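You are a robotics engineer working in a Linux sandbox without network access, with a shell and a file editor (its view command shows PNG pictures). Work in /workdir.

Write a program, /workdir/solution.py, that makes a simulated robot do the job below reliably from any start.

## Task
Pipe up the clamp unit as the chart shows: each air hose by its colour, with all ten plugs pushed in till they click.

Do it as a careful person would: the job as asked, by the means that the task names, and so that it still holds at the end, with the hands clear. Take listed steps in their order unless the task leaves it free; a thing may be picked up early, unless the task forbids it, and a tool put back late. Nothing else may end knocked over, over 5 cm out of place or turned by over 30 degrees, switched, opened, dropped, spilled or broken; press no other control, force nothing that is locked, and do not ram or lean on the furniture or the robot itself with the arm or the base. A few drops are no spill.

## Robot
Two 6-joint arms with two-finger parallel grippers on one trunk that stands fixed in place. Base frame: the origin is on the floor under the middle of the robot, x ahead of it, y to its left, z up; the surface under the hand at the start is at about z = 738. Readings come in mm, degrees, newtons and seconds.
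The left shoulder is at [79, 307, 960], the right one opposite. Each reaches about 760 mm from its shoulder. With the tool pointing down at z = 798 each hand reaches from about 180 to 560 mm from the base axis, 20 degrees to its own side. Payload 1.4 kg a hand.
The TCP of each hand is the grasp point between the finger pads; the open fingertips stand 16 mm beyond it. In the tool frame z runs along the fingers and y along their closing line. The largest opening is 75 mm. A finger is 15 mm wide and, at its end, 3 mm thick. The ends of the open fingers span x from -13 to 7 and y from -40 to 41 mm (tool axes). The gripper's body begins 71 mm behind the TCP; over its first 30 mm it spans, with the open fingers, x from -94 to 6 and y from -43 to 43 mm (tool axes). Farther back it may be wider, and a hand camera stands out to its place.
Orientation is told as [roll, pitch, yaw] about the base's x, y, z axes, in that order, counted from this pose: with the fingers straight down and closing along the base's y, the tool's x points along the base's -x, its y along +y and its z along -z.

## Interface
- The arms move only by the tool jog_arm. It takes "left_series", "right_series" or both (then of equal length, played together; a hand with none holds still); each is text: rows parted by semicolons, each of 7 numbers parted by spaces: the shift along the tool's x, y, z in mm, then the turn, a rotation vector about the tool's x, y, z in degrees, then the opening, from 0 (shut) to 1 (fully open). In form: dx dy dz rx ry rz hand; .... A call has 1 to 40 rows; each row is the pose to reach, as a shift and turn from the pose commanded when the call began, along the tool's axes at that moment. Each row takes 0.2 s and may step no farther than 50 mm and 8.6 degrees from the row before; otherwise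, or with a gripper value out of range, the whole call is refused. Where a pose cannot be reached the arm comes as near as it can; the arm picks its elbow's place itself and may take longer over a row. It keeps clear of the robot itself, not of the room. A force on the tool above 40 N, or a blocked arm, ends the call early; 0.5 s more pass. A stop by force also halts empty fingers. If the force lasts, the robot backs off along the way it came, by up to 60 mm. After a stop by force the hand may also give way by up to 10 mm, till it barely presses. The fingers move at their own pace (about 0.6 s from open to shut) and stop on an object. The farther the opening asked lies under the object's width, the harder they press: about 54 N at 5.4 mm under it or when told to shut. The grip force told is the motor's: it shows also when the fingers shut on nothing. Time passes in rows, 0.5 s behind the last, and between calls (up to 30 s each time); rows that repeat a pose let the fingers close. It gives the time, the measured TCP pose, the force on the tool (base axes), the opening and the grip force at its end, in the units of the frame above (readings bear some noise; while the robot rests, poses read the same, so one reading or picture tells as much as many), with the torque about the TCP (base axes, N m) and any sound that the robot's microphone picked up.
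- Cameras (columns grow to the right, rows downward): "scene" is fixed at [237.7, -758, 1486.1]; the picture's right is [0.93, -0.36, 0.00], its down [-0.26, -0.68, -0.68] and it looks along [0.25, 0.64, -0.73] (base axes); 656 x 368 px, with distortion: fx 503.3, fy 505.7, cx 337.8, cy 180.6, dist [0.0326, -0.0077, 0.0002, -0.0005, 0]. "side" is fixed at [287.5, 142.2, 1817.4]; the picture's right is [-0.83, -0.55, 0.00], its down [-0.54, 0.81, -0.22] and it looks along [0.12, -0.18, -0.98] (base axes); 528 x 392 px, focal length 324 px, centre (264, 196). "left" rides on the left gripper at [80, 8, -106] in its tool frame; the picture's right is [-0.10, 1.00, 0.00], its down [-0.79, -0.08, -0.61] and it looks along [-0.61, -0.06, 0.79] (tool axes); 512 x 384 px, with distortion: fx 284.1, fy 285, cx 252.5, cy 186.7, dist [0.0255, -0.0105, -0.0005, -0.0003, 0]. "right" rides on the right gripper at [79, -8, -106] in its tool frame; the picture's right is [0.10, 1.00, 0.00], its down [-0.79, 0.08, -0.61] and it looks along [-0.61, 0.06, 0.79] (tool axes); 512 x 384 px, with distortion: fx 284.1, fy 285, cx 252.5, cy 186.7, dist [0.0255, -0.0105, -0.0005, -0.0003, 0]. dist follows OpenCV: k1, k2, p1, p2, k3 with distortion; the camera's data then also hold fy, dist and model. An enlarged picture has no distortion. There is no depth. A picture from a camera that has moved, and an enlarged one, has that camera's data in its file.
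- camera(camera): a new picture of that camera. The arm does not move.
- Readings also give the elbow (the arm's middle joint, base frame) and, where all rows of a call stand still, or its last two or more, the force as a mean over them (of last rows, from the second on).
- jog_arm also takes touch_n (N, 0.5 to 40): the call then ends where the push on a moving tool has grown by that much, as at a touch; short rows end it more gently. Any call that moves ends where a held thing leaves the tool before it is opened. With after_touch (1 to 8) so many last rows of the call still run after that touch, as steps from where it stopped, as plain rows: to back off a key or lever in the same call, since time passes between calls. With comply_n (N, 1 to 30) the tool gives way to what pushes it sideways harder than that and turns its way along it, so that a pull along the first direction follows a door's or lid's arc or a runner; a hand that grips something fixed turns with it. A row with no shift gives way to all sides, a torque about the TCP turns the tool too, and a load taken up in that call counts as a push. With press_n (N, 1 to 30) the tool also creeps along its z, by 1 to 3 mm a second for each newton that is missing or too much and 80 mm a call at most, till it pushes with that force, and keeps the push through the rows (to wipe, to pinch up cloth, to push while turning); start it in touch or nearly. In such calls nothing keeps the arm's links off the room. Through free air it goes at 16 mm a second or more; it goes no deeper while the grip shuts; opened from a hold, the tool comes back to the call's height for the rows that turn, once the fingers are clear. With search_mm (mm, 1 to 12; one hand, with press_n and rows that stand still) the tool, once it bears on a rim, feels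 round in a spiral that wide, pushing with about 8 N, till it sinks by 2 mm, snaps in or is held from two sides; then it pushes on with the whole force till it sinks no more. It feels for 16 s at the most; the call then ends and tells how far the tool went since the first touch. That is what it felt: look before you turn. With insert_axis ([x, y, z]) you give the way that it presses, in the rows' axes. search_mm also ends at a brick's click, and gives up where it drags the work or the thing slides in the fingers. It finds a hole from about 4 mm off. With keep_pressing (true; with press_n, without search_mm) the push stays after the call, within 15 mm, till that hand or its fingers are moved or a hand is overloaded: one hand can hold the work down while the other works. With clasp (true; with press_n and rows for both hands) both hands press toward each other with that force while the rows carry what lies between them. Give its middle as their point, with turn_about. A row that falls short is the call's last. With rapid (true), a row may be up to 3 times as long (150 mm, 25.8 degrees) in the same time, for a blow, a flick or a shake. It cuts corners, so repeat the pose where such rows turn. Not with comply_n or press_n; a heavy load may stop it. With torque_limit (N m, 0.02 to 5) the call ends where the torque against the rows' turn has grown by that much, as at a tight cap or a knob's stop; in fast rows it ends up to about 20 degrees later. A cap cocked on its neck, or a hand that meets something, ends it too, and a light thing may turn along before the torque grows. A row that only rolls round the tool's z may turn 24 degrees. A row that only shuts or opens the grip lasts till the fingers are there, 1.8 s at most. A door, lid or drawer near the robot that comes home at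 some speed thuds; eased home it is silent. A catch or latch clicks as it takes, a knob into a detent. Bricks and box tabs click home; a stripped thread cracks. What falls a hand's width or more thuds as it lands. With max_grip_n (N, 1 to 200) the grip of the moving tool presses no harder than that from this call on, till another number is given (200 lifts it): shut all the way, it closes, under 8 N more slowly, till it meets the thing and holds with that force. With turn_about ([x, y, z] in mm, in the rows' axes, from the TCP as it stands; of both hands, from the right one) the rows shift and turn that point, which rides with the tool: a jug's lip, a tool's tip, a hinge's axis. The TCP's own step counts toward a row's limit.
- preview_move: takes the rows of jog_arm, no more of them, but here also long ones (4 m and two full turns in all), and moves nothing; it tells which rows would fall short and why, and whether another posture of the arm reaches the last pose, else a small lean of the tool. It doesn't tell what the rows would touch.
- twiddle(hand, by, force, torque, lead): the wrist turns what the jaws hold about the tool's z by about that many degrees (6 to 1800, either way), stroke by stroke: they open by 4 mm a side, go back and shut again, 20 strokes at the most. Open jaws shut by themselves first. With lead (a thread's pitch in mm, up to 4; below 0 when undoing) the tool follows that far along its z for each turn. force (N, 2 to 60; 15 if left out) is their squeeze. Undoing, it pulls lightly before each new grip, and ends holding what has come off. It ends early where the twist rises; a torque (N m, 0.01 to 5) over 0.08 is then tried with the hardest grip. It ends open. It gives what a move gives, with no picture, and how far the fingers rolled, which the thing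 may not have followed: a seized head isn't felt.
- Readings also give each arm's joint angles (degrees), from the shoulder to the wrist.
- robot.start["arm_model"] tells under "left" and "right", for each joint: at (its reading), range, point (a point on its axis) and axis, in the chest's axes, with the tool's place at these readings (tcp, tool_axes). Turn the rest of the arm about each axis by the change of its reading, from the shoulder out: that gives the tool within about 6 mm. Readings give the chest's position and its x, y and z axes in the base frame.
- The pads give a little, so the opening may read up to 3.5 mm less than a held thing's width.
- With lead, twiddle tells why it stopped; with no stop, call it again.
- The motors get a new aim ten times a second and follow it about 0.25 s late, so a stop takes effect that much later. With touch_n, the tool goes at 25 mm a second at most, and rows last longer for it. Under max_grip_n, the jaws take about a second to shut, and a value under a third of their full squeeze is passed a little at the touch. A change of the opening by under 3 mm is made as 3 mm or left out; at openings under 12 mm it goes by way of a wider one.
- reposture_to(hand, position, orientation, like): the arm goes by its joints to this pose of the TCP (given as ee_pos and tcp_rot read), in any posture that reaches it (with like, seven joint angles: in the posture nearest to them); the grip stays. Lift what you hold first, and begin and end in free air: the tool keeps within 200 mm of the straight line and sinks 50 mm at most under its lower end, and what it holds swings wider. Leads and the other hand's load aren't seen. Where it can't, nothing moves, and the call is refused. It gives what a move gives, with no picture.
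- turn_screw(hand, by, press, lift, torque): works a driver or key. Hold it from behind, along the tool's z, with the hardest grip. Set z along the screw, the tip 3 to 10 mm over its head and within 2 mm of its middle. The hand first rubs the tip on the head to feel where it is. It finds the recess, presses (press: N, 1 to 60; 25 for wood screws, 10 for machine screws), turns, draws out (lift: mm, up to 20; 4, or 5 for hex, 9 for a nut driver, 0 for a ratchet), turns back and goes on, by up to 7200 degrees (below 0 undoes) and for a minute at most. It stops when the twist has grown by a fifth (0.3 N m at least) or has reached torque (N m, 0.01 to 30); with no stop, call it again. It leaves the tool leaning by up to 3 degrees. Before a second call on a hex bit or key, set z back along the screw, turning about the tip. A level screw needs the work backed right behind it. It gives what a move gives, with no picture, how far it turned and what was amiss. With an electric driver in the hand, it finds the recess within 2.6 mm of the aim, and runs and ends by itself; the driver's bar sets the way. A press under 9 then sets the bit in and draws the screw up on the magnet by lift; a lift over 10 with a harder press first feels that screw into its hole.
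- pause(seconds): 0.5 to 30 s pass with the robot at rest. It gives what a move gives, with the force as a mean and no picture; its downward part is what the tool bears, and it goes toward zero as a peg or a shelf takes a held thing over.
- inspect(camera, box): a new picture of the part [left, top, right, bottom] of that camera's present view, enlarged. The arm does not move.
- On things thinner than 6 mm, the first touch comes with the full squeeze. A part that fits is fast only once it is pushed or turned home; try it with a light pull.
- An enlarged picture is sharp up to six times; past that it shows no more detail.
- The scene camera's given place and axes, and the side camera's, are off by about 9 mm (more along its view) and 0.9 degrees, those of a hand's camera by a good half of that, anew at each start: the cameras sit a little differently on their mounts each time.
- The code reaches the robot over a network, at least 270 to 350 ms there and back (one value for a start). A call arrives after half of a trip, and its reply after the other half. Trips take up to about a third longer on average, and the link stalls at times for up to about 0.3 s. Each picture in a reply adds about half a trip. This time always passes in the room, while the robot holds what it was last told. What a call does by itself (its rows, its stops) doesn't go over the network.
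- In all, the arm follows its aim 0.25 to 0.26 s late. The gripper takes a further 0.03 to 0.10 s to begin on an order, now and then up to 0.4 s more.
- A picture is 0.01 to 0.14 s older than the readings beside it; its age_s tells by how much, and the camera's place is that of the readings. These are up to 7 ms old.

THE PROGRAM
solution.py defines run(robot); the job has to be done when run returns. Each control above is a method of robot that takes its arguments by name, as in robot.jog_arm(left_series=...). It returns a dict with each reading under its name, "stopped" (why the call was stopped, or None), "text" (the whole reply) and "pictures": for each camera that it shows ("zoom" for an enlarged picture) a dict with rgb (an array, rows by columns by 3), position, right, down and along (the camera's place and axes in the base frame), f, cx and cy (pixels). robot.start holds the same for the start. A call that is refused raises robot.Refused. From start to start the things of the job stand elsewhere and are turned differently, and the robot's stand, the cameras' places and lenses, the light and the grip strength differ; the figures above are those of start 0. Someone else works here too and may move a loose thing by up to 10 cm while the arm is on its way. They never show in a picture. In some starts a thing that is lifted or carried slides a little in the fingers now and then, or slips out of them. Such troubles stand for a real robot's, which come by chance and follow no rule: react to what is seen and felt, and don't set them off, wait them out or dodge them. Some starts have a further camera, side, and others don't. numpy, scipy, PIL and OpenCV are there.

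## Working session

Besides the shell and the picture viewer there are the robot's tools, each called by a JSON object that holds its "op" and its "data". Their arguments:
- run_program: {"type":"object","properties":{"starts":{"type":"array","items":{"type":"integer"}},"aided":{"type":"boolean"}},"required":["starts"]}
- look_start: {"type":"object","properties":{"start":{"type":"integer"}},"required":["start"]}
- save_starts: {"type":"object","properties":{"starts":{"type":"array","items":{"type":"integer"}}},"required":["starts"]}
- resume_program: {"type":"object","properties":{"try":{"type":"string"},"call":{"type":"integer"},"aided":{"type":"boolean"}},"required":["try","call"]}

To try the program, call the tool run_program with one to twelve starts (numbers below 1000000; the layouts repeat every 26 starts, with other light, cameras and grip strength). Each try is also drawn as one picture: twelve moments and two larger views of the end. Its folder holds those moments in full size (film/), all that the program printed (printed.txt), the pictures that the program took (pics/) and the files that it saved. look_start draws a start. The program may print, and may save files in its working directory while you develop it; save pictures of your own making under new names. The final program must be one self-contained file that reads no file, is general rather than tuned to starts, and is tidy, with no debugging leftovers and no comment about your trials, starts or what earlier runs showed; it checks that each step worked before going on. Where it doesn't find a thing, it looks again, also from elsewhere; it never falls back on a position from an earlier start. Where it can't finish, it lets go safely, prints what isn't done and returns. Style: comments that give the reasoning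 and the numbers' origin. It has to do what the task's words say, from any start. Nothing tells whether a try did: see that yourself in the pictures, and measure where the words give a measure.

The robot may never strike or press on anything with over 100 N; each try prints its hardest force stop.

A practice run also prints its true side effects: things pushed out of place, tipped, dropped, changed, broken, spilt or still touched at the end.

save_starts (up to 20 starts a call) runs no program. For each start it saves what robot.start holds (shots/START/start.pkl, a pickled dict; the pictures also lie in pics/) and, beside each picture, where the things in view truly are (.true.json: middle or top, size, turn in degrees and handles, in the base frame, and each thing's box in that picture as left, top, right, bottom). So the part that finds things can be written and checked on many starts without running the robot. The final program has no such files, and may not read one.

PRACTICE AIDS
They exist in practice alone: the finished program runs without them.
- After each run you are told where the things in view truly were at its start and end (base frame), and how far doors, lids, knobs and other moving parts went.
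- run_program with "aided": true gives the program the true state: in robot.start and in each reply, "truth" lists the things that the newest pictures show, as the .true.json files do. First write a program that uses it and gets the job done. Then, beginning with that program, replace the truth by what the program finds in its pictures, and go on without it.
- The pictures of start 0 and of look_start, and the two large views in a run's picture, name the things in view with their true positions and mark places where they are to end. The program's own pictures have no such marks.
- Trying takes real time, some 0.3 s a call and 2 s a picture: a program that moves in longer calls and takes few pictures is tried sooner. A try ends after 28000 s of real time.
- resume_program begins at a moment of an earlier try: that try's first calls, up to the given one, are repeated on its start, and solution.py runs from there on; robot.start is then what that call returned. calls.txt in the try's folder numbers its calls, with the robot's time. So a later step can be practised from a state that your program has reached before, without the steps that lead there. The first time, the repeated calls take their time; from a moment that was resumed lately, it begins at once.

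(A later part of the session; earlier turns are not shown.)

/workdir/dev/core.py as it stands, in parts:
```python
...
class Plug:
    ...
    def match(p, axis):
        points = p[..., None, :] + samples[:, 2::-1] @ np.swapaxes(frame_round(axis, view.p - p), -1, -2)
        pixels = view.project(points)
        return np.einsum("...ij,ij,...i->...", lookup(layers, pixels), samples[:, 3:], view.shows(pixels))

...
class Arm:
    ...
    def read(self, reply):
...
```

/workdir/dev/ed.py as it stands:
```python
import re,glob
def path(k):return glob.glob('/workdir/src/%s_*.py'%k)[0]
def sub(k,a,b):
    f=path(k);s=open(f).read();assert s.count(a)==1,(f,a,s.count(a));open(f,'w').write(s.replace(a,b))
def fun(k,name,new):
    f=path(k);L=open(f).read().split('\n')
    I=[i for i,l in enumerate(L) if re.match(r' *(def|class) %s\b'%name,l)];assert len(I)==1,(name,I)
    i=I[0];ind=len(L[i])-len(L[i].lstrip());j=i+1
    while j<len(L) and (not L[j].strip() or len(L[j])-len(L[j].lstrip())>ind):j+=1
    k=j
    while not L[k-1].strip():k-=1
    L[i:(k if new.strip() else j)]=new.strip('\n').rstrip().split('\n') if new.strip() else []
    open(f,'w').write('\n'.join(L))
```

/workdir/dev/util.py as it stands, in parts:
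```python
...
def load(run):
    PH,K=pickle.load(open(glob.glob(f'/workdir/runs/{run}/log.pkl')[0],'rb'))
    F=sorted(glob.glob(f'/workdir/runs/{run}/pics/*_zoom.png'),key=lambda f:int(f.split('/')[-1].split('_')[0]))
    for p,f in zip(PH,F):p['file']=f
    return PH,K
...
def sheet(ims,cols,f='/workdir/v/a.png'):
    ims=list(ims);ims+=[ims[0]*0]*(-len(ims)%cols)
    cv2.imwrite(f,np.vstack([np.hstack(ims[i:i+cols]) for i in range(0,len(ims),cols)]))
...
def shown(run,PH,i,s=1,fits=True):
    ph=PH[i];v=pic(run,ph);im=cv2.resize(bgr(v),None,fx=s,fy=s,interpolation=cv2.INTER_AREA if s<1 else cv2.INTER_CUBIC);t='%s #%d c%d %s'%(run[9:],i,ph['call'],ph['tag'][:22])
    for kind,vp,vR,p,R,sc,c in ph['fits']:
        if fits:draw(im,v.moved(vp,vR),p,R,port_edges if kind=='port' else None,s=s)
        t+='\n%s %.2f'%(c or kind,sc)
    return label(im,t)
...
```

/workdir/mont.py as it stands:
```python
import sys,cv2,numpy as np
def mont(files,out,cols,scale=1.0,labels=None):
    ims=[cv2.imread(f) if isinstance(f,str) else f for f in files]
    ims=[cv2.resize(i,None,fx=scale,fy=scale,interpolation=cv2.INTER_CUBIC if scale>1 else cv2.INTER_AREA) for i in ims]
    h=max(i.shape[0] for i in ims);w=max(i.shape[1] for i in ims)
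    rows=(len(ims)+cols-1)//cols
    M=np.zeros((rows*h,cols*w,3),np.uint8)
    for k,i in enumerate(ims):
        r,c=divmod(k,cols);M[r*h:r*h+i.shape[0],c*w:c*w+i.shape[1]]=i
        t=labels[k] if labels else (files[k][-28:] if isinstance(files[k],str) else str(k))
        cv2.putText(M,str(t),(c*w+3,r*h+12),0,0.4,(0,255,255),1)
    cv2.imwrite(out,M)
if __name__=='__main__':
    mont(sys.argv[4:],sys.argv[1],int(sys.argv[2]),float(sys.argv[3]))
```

```bash
cd /workdir && cat > dev/sum.py <<'E'
import sys,glob,re
for d in sorted(glob.glob('/workdir/runs/'+sys.argv[1]),key=lambda d:int(d.split('start')[1])):
    o=[]
    for l in open(d+'/trace.txt'):
        if "'snap'" in l and '##' not in l:o.append('OK')
        if '##' not in l:continue
        n=l.split()[0];t=l.split('##')[1].strip()
        for a,b in((r'taking the (\w+) hose to port (.*) with the (\w).*',r'| %s \1>\2:\3'%n),(r'drawing the (\w+) hose nearer with the (\w).*',r'| %s rake \1:\2'%n),(r'the \w+ plug |the ',''),(r"!call (\d+) jog_arm \{'stopped': 'stopped in row \d+ \(\w+ hand\): (.{22}).*",r'STOP\1(\2)'),(r"!call (\d+) \w+ \{'heard': '(.*)'\}",r'\2@\1'),('CLAMP ','C'),('FEED ','F')):t=re.sub(a,b,t)
        o.append(t[:60])
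    print(d.split('/')[-1],' '.join(o),'\n')
E
python3 dev/sum.py '030_*'
```

```text
030_start0 | 69 black>P:r OK | 142 black>OUT:l OK | 192 red>2:r OK | 245 red>CB:l OK | 286 blue>1:r OK | 340 blue>CA:l OK | 385 yellow>3:r OK | 436 yellow>FA:r OK | 475 rake green:r | 492 green>4:r OK | 538 green>FB:r OK all ten plugs have clicked in 

030_start2 !call 23 jog_arm {'left hand out of reach, approached as far left arm was stopped on its way not done: black into OUT, black into P, red into CB, red int 

030_start3 | 87 red>2:r OK | 162 red>CB:l OK | 237 black>P:r OK | 297 black>OUT:l OK | 343 blue>1:r OK | 387 blue>CA:l OK | 428 rake yellow:r | 452 yellow>3:r OK | 498 yellow>FA:r OK | 538 green>4:r OK | 581 green>FB:r OK all ten plugs have clicked in 

030_start7 | 92 blue>1:l OK | 159 blue>CA:r cannot be set in as it is held | 245 blue>CA:l cannot be set in as it is held | 308 blue>CA:r cannot be set in as it is held | 352 blue>CA:r STOP361(force on tool passed i) something keeps from port CA something keeps from port CA !call 427 jog_arm {'stopped': "stopped in row 22 (right hand right arm was stopped on its way | 479 yellow>3:l OK | 571 yellow>FA:r cannot be set in as it is held | 623 yellow>FA:r OK | 694 blue>CA:r fingers do not get round blue plug | 774 blue>CA:l fingers do not get round blue plug | 861 green>4:r TIME UP 

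030_start8 !call 21 jog_arm {'right hand out of reach, approached as fa right arm was stopped on its way not done: black into OUT, black into P, red into CB, red int 

030_start12 | 72 rake black:l | 93 black>P:r cannot be taken as it lies | 115 black>P:l is not seen where it was | 143 rake yellow:l | 177 rake yellow:l | 199 yellow>3:l OK | 268 yellow>FA:l OK | 332 rake green:l | 354 rake green:l | 378 green>4:l fingers do not get round green plug | 413 green>4:l fingers do not get round green plug | 448 rake red:r | 471 rake green:l | 493 red>2:r fingers do not get round red plug | 528 rake red:r | 578 rake green:r | 626 green>4:l OK | 726 green>FB:r OK | 796 blue>1:l OK | 875 blue>CA:l OK | 950 rake red:l | 997 red>2:r TIME UP 

030_start14 | 68 black>P:l is not seen where it was | 93 yellow>3:l OK | 171 yellow>FA:r OK | 229 rake green:l | 283 green>4:l OK | 366 green>FB:r OK | 457 black>P:l is not seen where it was | 492 blue>1:l OK | 569 blue>CA:l fingers do not get round blue plug | 616 blue>CA:l fingers do not get round blue plug | 690 red>2:l OK | 790 blue>CA:l cannot be taken as it lies | 839 red>CB:l fingers do not get round red plug | 874 blue>CA:l fingers do not get round blue plug | 904 blue>CA:l TIME UP 

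030_start17 | 75 black>P:r OK | 128 red>2:r fingers do not hold red plug: they are 0.0 mm apart | 166 black>OUT:l OK | 215 red>2:r OK | 270 red>CB:l OK | 309 rake blue:r | 327 blue>1:r OK | 376 blue>CA:l OK | 413 rake yellow:r | 430 rake yellow:l | 450 rake green:r | 471 rake green:r no plug is found within reach no plug is found within reach not done: yellow into FA, yellow into 3, green into FB, gree 

030_start20 | 68 black>P:r fingers do not get round black plug | 105 rake yellow:r | 127 yellow>3:l fingers do not hold yellow plug: they are 0.0 mm apart | 170 black>P:r fingers do not get round black plug | 207 rake red:r | 244 rake yellow:l | 274 rake yellow:l | 304 rake red:r | 333 rake red:l | 358 rake green:r | 389 rake yellow:r | 411 green>4:r OK | 486 green>FB:r OK | 541 red>2:r fingers do not hold red plug: they are 0.0 mm apart | 578 rake red:r | 602 rake blue:l | 621 red>2:r fingers do not hold red plug: they are 0.0 mm apart | 651 red>2:r fingers do not get round red plug | 686 rake yellow:r | 711 red>2:r fingers do not hold red plug: they are 0.0 mm apart | 748 yellow>3:l fingers do not hold yellow plug: they are 0.0 mm apart | 786 blue>1:l fingers do not get round blue plug | 821 yellow>3:l OK | 892 yellow>FA:r cannot be set in as it is held | 944 yellow>FA:r OK not done: black into OUT, black into P, red into CB, red int TIME UP 

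030_start24 | 139 red>2:r OK | 223 red>CB:l fingers do not get round red plug | 303 red>CB:r fingers do not get round red plug | 368 red>CB:r fingers do not get round red plug | 429 red>CB:l OK | 511 blue>1:l OK | 602 blue>CA:l cannot be set in as it is held | 662 blue>CA:l fingers do not get round blue plug | 713 blue>CA:l cannot be set in as it is held | 748 blue>CA:l cannot be set in as it is held | 788 black>P:l is not seen where it was | 807 rake yellow:r | 825 black>P:l fingers do not get round black plug | 859 rake yellow:r | 877 rake yellow:r | 895 rake yellow:l not done: black into OUT, black into P, blue into CA, yellow TIME UP 

030_start102 | 80 red>2:r OK | 136 red>CB:r fingers do not get round red plug | 168 green>4:r OK | 241 green>FB:r OK | 284 yellow>3:r OK | 347 blue>1:r OK | 407 blue>CA:r cannot be set in as it is held | 449 blue>CA:r fingers do not get round blue plug | 493 red>CB:r fingers do not get round red plug | 531 red>CB:r fingers do not get round red plug | 574 red>CB:r fingers do not get round red plug | 612 red>CB:r fingers do not get round red plug | 650 red>CB:r fingers do not get round red plug | 688 red>CB:r fingers do not get round red plug | 731 red>CB:r fingers do not get round red plug | 769 red>CB:r cannot be taken as it lies | 796 red>CB:r fingers do not get round red plug | 839 red>CB:r cannot be taken as it lies not done: black into OUT, black into P, red into CB, blue in 

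030_start119 | 65 yellow>3:l OK | 140 yellow>FA:l cannot be taken as it lies | 183 yellow>FA:l cannot be taken as it lies | 203 yellow>FA:l OK | 248 red>2:l OK | 296 red>CB:l OK | 342 blue>1:l OK | 399 blue>CA:l OK | 456 green>4:l OK | 502 green>FB:l something keeps from port FB something keeps from port FB has turned too far in fingers does not go into port FB | 568 green>FB:l something keeps from port FB something keeps from port FB something keeps from port FB does not go into port FB | 643 green>FB:l something keeps from port FB something keeps from port FB TIME UP 
```

```bash
cd /workdir && cat > dev/grasps.py <<'E'
import sys,glob,re
for d in sorted(glob.glob('/workdir/runs/'+sys.argv[1]),key=lambda d:int(d.split('start')[1])):
    for blk in re.split(r'\n(?= *\d+ +\d+  choose)',open(d+'/trace.txt').read())[1:]:
        if 'taking' not in blk:continue
        L=blk.split('\n');m=re.match(r' *(\d+).*cost (\d+) short (\S+) op (\d+)',L[0]);looks=[l for l in L if ' look #' in l];holds=[l for l in L if ' hold #' in l];tr=[l.split('## ')[1] for l in L if '##' in l][1:]
        if not tr and float(m[3])<2 and m[4]=='32':continue
        f=lambda l:re.sub(r'\s+',' ',l)
        print(d.split('start')[1],*m.groups(),L[1].split()[5][:3],'n%d'%len(looks),looks and f(re.sub(r'.*tilt (\d+).* (s\S+) in tool',r't\1 \2',looks[-1])),'H'+f(holds[:2][-1].split('#')[1][3:]) if holds else '',re.sub(r'the |\w+ plug ','',tr[0])[:19] if tr else 'OK')
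E
python3 dev/grasps.py '030_*'; grep "##" runs/030_start2/trace.txt | head -1 | cut -c1-400
```

```text
0 192 11 0.0 38 red n5 t90 s0.92 [-2.2 -1.7 -0.2] H [-3. 0.5 -0.1] slant 58.0 y 0.3 s0.76 w16.5 OK
0 286 29 0.2 38 blu n7 t90 s0.89 [-1.9 -0.7 1.7] H [-3.4 0.7 2. ] slant 61.0 y 1.2 s0.74 w16.8 OK
0 385 41 2.9 43 yel n5 t91 s0.88 [-3.4 1.5 2.2] H [-4. 0.8 -2.1] slant 59.6 y 0.9 s0.77 w16.2 OK
0 492 44 3.7 32 gre n4 t91 s0.86 [-4.2 -0.3 2.2] H [-3.2 0.4 1.9] slant 65.5 y -0.0 s0.75 w15.1 OK
0 538 12 0.0 32 gre n3 t41 s0.86 [0.1 0.2 0.1] H [0.3 0.5 0. ] slant 54.9 y 0.2 s0.76 w16.8 all ten plugs have 
3 343 11 0.8 38 blu n3 t90 s0.89 [-0.9 1.3 0.4] H [-1.9 0.3 -0.6] slant 57.7 y 0.8 s0.78 w16.6 OK
3 538 9 0.6 38 gre n4 t90 s0.88 [-1.8 -1.4 -0.3] H [-2.7 0.2 -1.6] slant 56.9 y 1.0 s0.78 w16.9 OK
3 581 10 0.0 32 gre n3 t41 s0.89 [ 0.6 0.2 -1.6] H [ 0.6 0.1 -1.7] slant 54.4 y 0.5 s0.80 w16.9 all ten plugs have 
7 159 34 0.0 38 blu n6 t94 s0.61 [-1.8 -0.6 -0.3] H [13.6 0.1 -4.2] slant 72.3 y 0.5 s0.80 w14.6 cannot be set in as
7 245 44 0.0 43 blu n7 t70 s0.88 [-1.3 1.1 1.4] H [ 3.5 -0.3 -3. ] slant 72.4 y -0.1 s0.70 w14.7 cannot be set in as
7 308 59 0.0 38 blu n5 t71 s0.80 [-1.7 2. 1.8] H [-2.8 0. 3.9] slant 63.4 y -0.5 s0.65 w16.6 cannot be set in as
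7 352 99 0.0 43 blu n3 t62 s0.83 [-0.6 -0.1 -1.7] H [ 3.7 -0.7 -18. ] slant 59.0 y 4.7 s0.84 w14.8   !call 361 jog_arm
7 479 40 2.8 43 yel n3 t90 s0.95 [-3. -1.2 -0.4] H [-3.7 -0.6 -5.6] slant 58.0 y 2.2 s0.81 w16.2 OK
7 571 17 0.0 38 yel n7 t54 s0.85 [ 0.6 0.9 -0.2] H [-4.5 0.3 0.3] slant 71.4 y 0.2 s0.75 w14.8 cannot be set in as
7 694 420 6.6 43 blu n8 t93 s0.61 [-8. 1.1 11.2]  fingers do not get 
7 774 203 6.7 38 blu n8 t85 s0.80 [-15.2 3.4 2.7]  fingers do not get 
7 861 16 2.0 38 gre n5 t90 s0.82 [-3.1 -0.3 2.8] H [-5.2 -0.2 2. ] slant 60.6 y -1.1 s0.75 w15.0 TIME UP
12 93 67 0.0 43 bla n1 t90 s0.78 [-38.5 1.9 -10.9]  cannot be taken as 
12 115 68 0.6 43 bla n2 t88 s0.56 [-10.1 -2.2 -9.1]  is not seen where i
12 199 52 0.6 43 yel n8 t90 s0.87 [-2.3 3.2 -0.5] H [-1.5 0.3 -1.1] slant 65.3 y -0.1 s0.67 w16.4 OK
12 378 44 2.8 43 gre n8 t90 s0.92 [-6.2 -0.6 3.2]  fingers do not get 
12 413 103 2.8 43 gre n8 t90 s0.92 [-6.2 1.9 -2.2]  fingers do not get 
12 493 44 4.4 38 red n8 t90 s0.86 [-6.3 -1. 6. ]  fingers do not get 
12 626 163 2.9 43 gre n8 t91 s0.91 [-4.7 1.2 3. ] H [-8.1 0.2 -0.9] slant 60.2 y 3.4 s0.71 w13.9 OK
12 796 32 2.6 38 blu n5 t90 s0.93 [-2.7 4.5 0.9] H [-2.9 0.3 -2.1] slant 61.0 y 0.4 s0.77 w14.9 OK
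12 997 192 6.9 32 red n8 t90 s0.76 [-14.3 11.4 2.3]  TIME UP
14 68 16 0.0 38 bla n3 t74 s0.60 [-41.1 -3.3 -18.2]  is not seen where i
14 93 38 2.8 43 yel n6 t90 s0.94 [-4.7 0.9 2.8] H[-3.7 0. -2. ] slant 56.7 y 0.0 s0.77 w15.8 OK
14 283 81 6.9 32 gre n5 t90 s0.80 [-6.9 0.4 0.8] H [-7.8 0.7 0.7] slant 61.7 y -1.1 s0.57 w14.4 OK
14 457 90 0.0 43 bla n0 []  is not seen where i
14 492 13 0.7 38 blu n7 t90 s0.92 [-2.1 2.7 -1.5] H [-3.3 0.1 -1.5] slant 59.3 y -0.4 s0.78 w15.8 OK
14 569 126 0.0 43 blu n2 t59 s0.49 [-31.3 -19.7 -10.3]  fingers do not get 
14 616 193 0.0 43 blu n10 t90 s0.77 [-21.5 6.9 6.1]  fingers do not get 
14 690 26 0.0 43 red n4 t88 s0.89 [-0.3 -3.5 -1.1] H [ 0.7 0.3 -5.7] slant 70.7 y 0.3 s0.78 w15.1 OK
14 790 63 0.0 43 blu n1 t58 s0.84 [-27.6 9.1 -31.5]  cannot be taken as 
14 839 74 0.0 32 red n8 t52 s0.48 [-45.1 3.2 8.5]  fingers do not get 
14 874 332 0.0 43 blu n8 t73 s0.82 [-7.5 0.3 -7.4]  fingers do not get 
14 904 409 0.0 43 blu n4 t67 s0.69 [-8.6 -1.7 -9.4]  TIME UP
17 75 47 5.2 32 bla n3 t91 s0.80 [-6.6 0.5 1.4] H[-6.7 0.3 1.4] slant 63.2 y -0.2 s0.57 w14.3 OK
17 128 94 4.5 43 red n5 t90 s0.92 [-5.5 -1.2 -0. ]  fingers do not hold
17 215 101 2.7 43 red n5 t90 s0.89 [-3.3 0.4 1.6] H [-6.1 0.2 -1.5] slant 57.2 y -2.7 s0.72 w14.5 OK
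17 327 26 2.6 38 blu n5 t90 s0.88 [-0.3 -0.5 1.2] H [-3.3 -0.2 -0.1] slant 62.4 y -5.2 s0.77 w16.8 OK
20 68 30 2.7 38 bla n8 t90 s0.87 [-9.8 -2.4 -6.4]  fingers do not get 
20 127 71 5.0 43 yel n8 t88 s0.91 [-5.8 6.1 0.2]  fingers do not hold
20 170 88 2.6 38 bla n8 t90 s0.79 [-14.6 -0.6 1.3]  fingers do not get 
20 411 9 0.7 38 gre n6 t91 s0.91 [-2.1 0.6 1. ] H [-2.8 0.3 -1.1] slant 57.2 y 0.2 s0.79 w16.5 OK
20 541 159 1.7 43 red n8 t86 s0.89 [-3.7 2.4 -1.6]  fingers do not hold
20 621 54 0.3 43 red n5 t90 s0.84 [-2.2 -1.5 0.2]  fingers do not hold
20 651 117 0.5 43 red n8 t90 s0.85 [-2.5 -4.2 4.6]  fingers do not get 
20 711 117 7.3 38 red n5 t90 s0.85 [-9.5 -0.1 -0.5]  fingers do not hold
20 748 104 8.1 32 yel n7 t88 s0.90 [-7.3 5.3 0.5]  fingers do not hold
20 786 33 2.5 38 blu n8 t90 s0.92 [-7.1 3.9 3.6]  fingers do not get 
20 821 163 8.1 32 yel n4 t88 s0.89 [-8.5 -1.1 -0.5] H [-8.2 0.3 -0.2] slant 66.2 y -0.3 s0.72 w13.2 OK
20 892 83 0.0 38 yel n4 t62 s0.80 [-1.1 1. -1.4] H [-2.9 0. -1.8] slant 67.5 y -0.7 s0.64 w15.1 cannot be set in as
20 944 132 0.0 38 yel n5 t60 s0.75 [ 1. -1.4 0.1] H [ 0.6 0.2 -0.5] slant 64.5 y -0.5 s0.60 w15.1 not done: black int
24 139 10 0.0 38 red n3 t90 s0.89 [-0.4 1.1 0.5] H[ 0.8 0.8 -1.2] slant 58.2 y 0.4 s0.78 w16.8 OK
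24 223 34 0.0 32 red n8 t80 s0.74 [-25.2 -23.9 -1.7]  fingers do not get 
24 303 42 2.1 38 red n8 t85 s0.78 [-15.9 10. 7.7]  fingers do not get 
24 368 100 6.2 38 red n8 t86 s0.82 [-21.2 11.1 12.7]  fingers do not get 
24 429 24 0.9 38 red n5 t73 s0.78 [-2.7 -0.6 -2.6] H [-6.1 -0. -0.5] slant 61.4 y 0.1 s0.57 w14.5 OK
24 511 8 0.0 38 blu n5 t92 s0.89 [-1.1 2.5 -2.2] H [-0.8 -0.3 -3.4] slant 59.2 y -0.9 s0.79 w16.8 OK
24 602 67 0.0 38 blu n4 t94 s0.86 [-0.8 0.2 0.6] H [ 4.6 -0.2 0.1] slant 82.7 y 0.5 s0.73 w14.7 cannot be set in as
24 662 44 0.0 32 blu n10 t110 s0.84 [ -4.1 1.7 -11.8]  fingers do not get 
24 713 21 0.0 38 blu n6 t110 s0.84 [-0.7 -2.6 4.1] H [-5.6 -0.2 1. ] slant 69.1 y 0.3 s0.68 w14.5 cannot be set in as
24 748 84 0.0 32 blu n5 t106 s0.86 [-1.9 -2.2 -2. ] H [-4.2 -0. -2.9] slant 71.3 y 0.2 s0.79 w15.0 cannot be set in as
24 788 32 1.7 38 bla n0 []  is not seen where i
24 825 50 1.2 38 bla n8 t95 s0.75 [-4.9 -5.3 3.8]  fingers do not get 
102 136 65 0.0 43 red n8 t75 s0.76 [-7.3 1.5 -6.9]  fingers do not get 
102 284 8 0.0 38 yel n3 t90 s0.92 [-0.4 -0. -0.4] H [-0.3 0.2 -1.1] slant 62.2 y -0.5 s0.77 w16.5 OK
102 407 24 0.0 43 blu n4 t76 s0.91 [-1.9 -1.9 1.6] H [-0.9 0.3 2.8] slant 66.7 y -0.6 s0.72 w16.3 cannot be set in as
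102 449 59 0.3 43 blu n8 t77 s0.82 [-12.5 17.3 5.9]  fingers do not get 
102 493 98 0.0 43 red n8 t63 s0.86 [-3.2 -0.7 -6. ]  fingers do not get 
102 531 154 0.0 43 red n8 t66 s0.88 [-6. -1.5 -3.7]  fingers do not get 
102 574 218 0.0 43 red n8 t64 s0.91 [-6.7 0.4 -3.7]  fingers do not get 
102 612 283 0.0 43 red n8 t64 s0.89 [-3.4 -3. -4.7]  fingers do not get 
102 650 340 0.0 43 red n8 t64 s0.90 [-6.8 -5.5 2.9]  fingers do not get 
102 688 252 0.0 43 red n8 t83 s0.83 [-5.8 1. -2.6]  fingers do not get 
102 731 383 0.0 43 red n8 t57 s0.85 [-8.5 -3.1 2.5]  fingers do not get 
102 769 309 0.0 43 red n1 t56 s0.89 [-18.5 -7.6 -31.9]  cannot be taken as 
102 796 368 0.0 43 red n8 t60 s0.86 [-6.7 -4.4 2.7]  fingers do not get 
102 839 559 0.0 43 red n1 t56 s0.90 [-21.4 -8. -30.7]  cannot be taken as 
119 140 18 0.0 32 yel n1 t145 s0.48 [-23.1 -5.8 32.8]  cannot be taken as 
119 183 72 0.0 32 yel n2 t121 s0.49 [-31.4 29.7 -9.7]  cannot be taken as 
119 456 21 2.5 38 gre n4 t90 s0.89 [-3. -0. 0.7] H [-3. -0.3 -1.8] slant 62.7 y -0.4 s0.77 w15.8 OK
119 502 19 0.0 32 gre n6 t44 s0.85 [-1.7 -0.3 -0.3] H [-2.7 0. -0.3] slant 55.8 y -0.8 s0.65 w14.6 something keeps fro
119 568 89 0.0 32 gre n5 t50 s0.89 [ 0.9 2.5 -2.7] H [ 0.4 -0.2 -2.5] slant 58.3 y 0.1 s0.73 w14.8 something keeps fro
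119 643 194 0.0 38 gre n3 t4 s0.82 [ 0. 2.6 -1.7] H [ 0.9 -0.1 -1.9] slant 66.8 y -0.2 s0.76 w14.8 something keeps fro
 23    44 ##   !call 23 jog_arm {'left hand out of reach, approached as far as the arm can': "row 1 (row 1: the arm would meet the robot's body; short by 10.0 mm and 4.0 degrees)"}
```

```bash
cd /workdir/dev && cat > films.py <<'E'
from util import *
# films.py NNN W start:call[:tagprefix] ...  -> first picture at/after that call with the tag
ims=[];W=int(sys.argv[2])
for a in sys.argv[3:]:
    s,cs,*t=a.split(':');run='%s_start%s'%(sys.argv[1],s);PH,K=load(run)
    for c in cs.split(','):
        i=next(i for i,p in enumerate(PH) if p['call']>=int(c) and p['tag'].startswith(t[0] if t else 'film'))
        ims.append(shown(run,PH,i,W/cv2.imread(PH[i]['file']).shape[1]))
h=max(i.shape[0] for i in ims)
sheet([cv2.copyMakeBorder(i,0,h-i.shape[0],0,0,0) for i in ims],min(len(ims),1560//W))
E
python3 films.py 030 500 7:92,100,159 14:492,569,575 24:223,602,610 102:80,136,407
```

```text
(no output)
```

View /workdir/v/a.png

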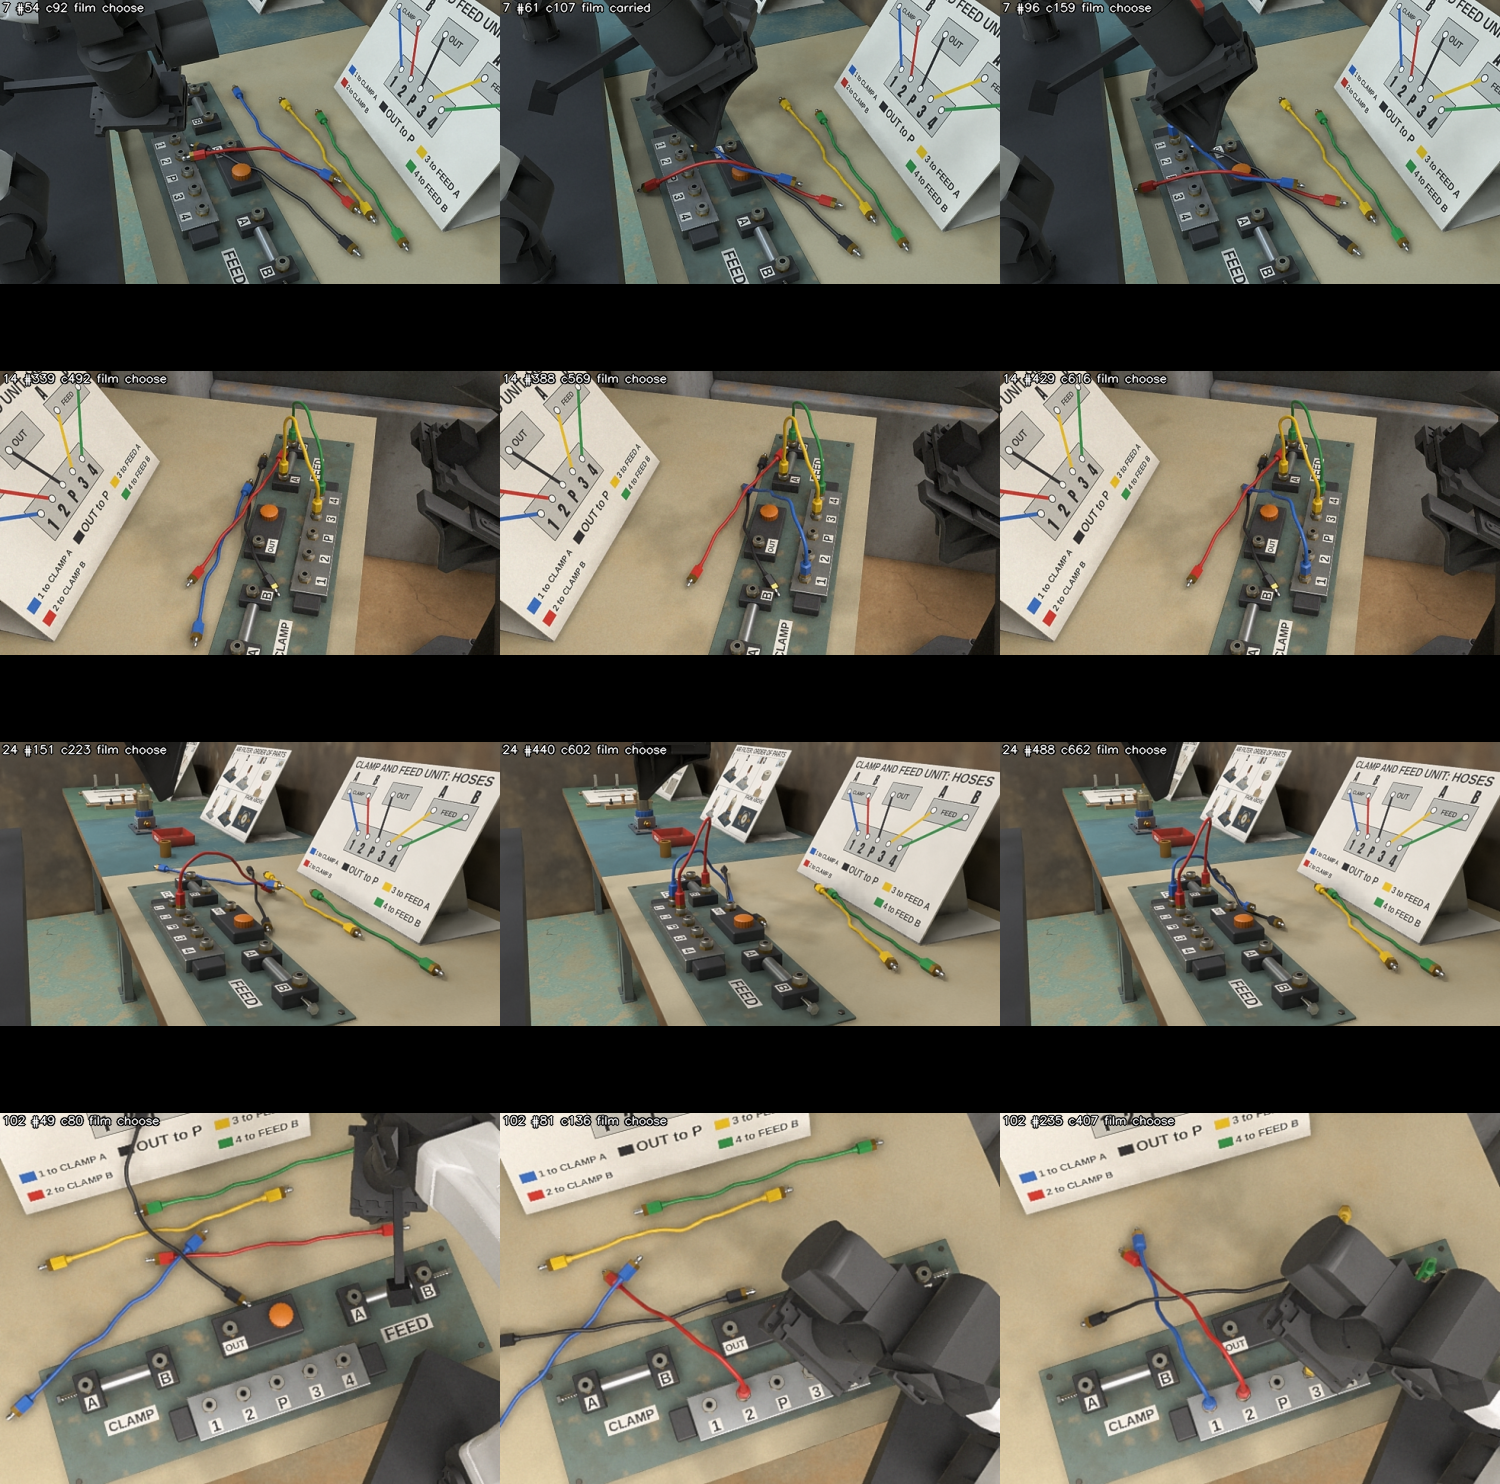

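```bash
cd /workdir && t(){ awk -v a=$2 -v b=$3 '$1>=a && $1<=b' runs/030_start$1/trace.txt | cut -c12-150 | sed 's/  */ /g'; }; t 12 378 398; t 20 68 88; t 20 786 806
```

```text
choose cost 44 short 2.8 op 43 [ 16. 81. 32. 54. 122. -97.] [199. 170. 8.]
# taking the green hose to port 4 with the left arm
 move go<approach<plug_in 1 l [ 17. 74. 38. 56. 121. -96.] [181. 154. 54.] err [-3.2 -2.7 -5.7]
 look #255 p[198.6 168. 7.7] tilt 90 az 96 s0.93 in tool [-38.2 -0.7 -7.2]
 move approach<plug_in<step 1 l [ 17. 79. 33. 56. 121. -97.] [192. 159. 37.] err [ 1.3 -0.4 0.1]
 look #257 p[198.6 171.6 7.6] tilt 90 az 96 s0.92 in tool [-18.4 3.1 -6.9]
 creep [-0.8 0. 3.7 -4.6 0. -1.1] err [0.6 0. 4.1]
 look #258 p[198.8 167.8 7.9] tilt 90 az 96 s0.92 in tool [-6.5 1.1 4.7]
 creep [ 0. 0. 0. -0.3 -1.8 0.7] err [-0.6 4.6 3.3]
 look #259 p[198.6 168.4 7.4] tilt 90 az 96 s0.92 in tool [-6.7 1.1 4.8]
 creep [ 0. 0. 0. -0.3 -1.9 0.5] err [-0.3 4.7 3.9]
 look #260 p[198.6 168.9 7.4] tilt 90 az 96 s0.92 in tool [-6.8 1.2 4.8]
 creep [ 0. 0. 0. 0. -1.9 -0.2] err [0.1 3.1 4.1]
 look #261 p[198.8 168.4 7.6] tilt 90 az 96 s0.93 in tool [-6.7 0.9 4.4]
 creep [ 0. 0. 0. -0.3 -1.8 0.6] err [-1.9 2.8 3.3]
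 look #262 p[198.3 168.7 7.4] tilt 90 az 96 s0.92 in tool [-7. -0.4 3. ]
 creep [-0.3 0. 0. -0.5 -1.9 -0.4] err [-1.2 1.1 3.2]
 look #263 p[198.4 167.3 7.8] tilt 90 az 96 s0.92 in tool [-6.2 -0.6 3.2]
 move let_go<plug_in<step 1 l [ 18. 74. 39. 56. 121. -96.] [179. 150. 56.] err [ -3.5 0.7 -11.1]
# the fingers do not get round the green plug
choose cost 30 short 2.7 op 38 [ 22. 80. 33. 62. 120. -79.] [ 161. -206. 8.]
# taking the black hose to port P with the right arm
 move go<approach<plug_in 1 r [ 24. 75. 35. 67. 119. -78.] [ 145. -190. 59.] err [-2.3 2.4 -0.2]
 look #42 p[ 160.7 -205. 8. ] tilt 90 az -91 s0.87 in tool [-42.2 0.3 -9.6]
 move approach<plug_in<step 1 r [ 23. 80. 29. 67. 121. -78.] [ 153. -193. 41.] err [-0.8 3.3 4.2]
 look #44 p[ 161.7 -208. 7.2] tilt 91 az -91 s0.90 in tool [-23.4 -0.8 -9.7]
 creep [-1.2 0. 4.6 -5.4 0. -1.5] err [-2.1 8.7 7.6]
 look #45 p[ 162.3 -208.5 7.7] tilt 90 az -91 s0.90 in tool [-10.9 2.4 -8.4]
 creep [-1. 0. 1.7 -2.5 0. -0.2] err [-0.2 6.5 7.4]
 look #46 p[ 161.9 -208.5 7.4] tilt 90 az -91 s0.86 in tool [-10. -1.7 -6.3]
 creep [-0.6 0. 1.7 -1.7 0. 0. ] err [-0.5 7.1 6.9]
 look #47 p[ 161.5 -207.8 7.5] tilt 90 az -91 s0.86 in tool [-9.5 -1.4 -6.3]
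 creep [-0.6 0. 1.6 -1.5 0. 0. ] err [0. 6.2 6.5]
 look #48 p[ 161.6 -208. 7.6] tilt 90 az -91 s0.86 in tool [-9. -1.2 -6.3]
 creep [ 0. 0. 2.7 -2.6 2.4 0. ] err [0.4 5.5 7.5]
 look #49 p[ 161.4 -208.5 7.3] tilt 91 az -91 s0.88 in tool [-10.3 -2. -6.3]
 creep [-0.6 0. 1.8 -1.7 0. -0.4] err [0.6 6.7 7.3]
 look #50 p[ 161.3 -208.4 7.3] tilt 90 az -91 s0.87 in tool [-9.8 -2.4 -6.4]
 move let_go<plug_in<step 1 r [ 24. 73. 38. 62. 120. -78.] [ 152. -186. 66.] err [-0.1 -6.4 -7.1]
# the fingers do not get round the black plug
choose cost 33 short 2.5 op 38 [ 21. 80. 35. 47. 117. -109.] [205. 209. 8.]
# taking the blue hose to port 1 with the left arm
 move go<approach<plug_in 1 l [ 22. 71. 44. 47. 117. -108.] [185. 195. 58.] err [-3.9 -5.4 -1.1]
 look #559 p[205.9 206.7 8.3] tilt 90 az 70 s0.94 in tool [-40.8 -0.8 -13.5]
 move approach<plug_in<step 1 l [ 21. 76. 39. 47. 117. -109.] [196. 201. 41.] err [-1.1 -0.2 3.9]
 look #561 p[206. 209.2 7.9] tilt 90 az 70 s0.96 in tool [-21.8 2.5 -6.4]
 creep [-0.9 0. 4.5 -6.3 -1.2 -1.7] err [ 6.3 -2.7 7.7]
 look #562 p[206. 209.1 8.3] tilt 90 az 70 s0.95 in tool [-8. 7.8 -0.1]
 creep [-0.6 0. 0. 1.9 -2.4 0. ] err [5.4 3.7 6. ]
 look #563 p[205.6 203.9 8. ] tilt 90 az 70 s0.93 in tool [-8.6 3.8 10.6]
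 creep [ 0.4 0. 0. 1.6 -2.3 0. ] err [5.5 6.9 6.3]
 look #564 p[205.6 203.5 8.1] tilt 90 az 70 s0.93 in tool [-8.6 4.2 9.4]
 creep [ 0.3 0. 0. 1.6 -2.3 0. ] err [4.3 3.2 5.7]
 look #565 p[205.6 203.6 8.1] tilt 90 az 70 s0.92 in tool [-7.9 4.1 5. ]
 creep [ 0. 0. 0. 1.3 -2. 0.3] err [4.4 3.4 4.5]
 look #566 p[205.7 204.6 7.9] tilt 90 az 70 s0.93 in tool [-7.1 3.9 3.7]
 creep [ 0. 0. 0. 1.2 -1.6 0.5] err [4.4 2.5 4.7]
 look #567 p[205.7 204.7 7.9] tilt 90 az 70 s0.92 in tool [-7.1 3.9 3.6]
 move let_go<plug_in<step 1 l [ 22. 68. 49. 43. 115. -110.] [185. 190. 63.] err [-4.4 -3.7 -7.6]
# the fingers do not get round the blue plug
```

```bash
cd /workdir/dev && python3 films.py 030 390 12:115,378 12:119,395:look 20:68,541 20:85,558,632,803:look 17:128,471 14:72:look 119:140,502,510
```

```text
(no output)
```

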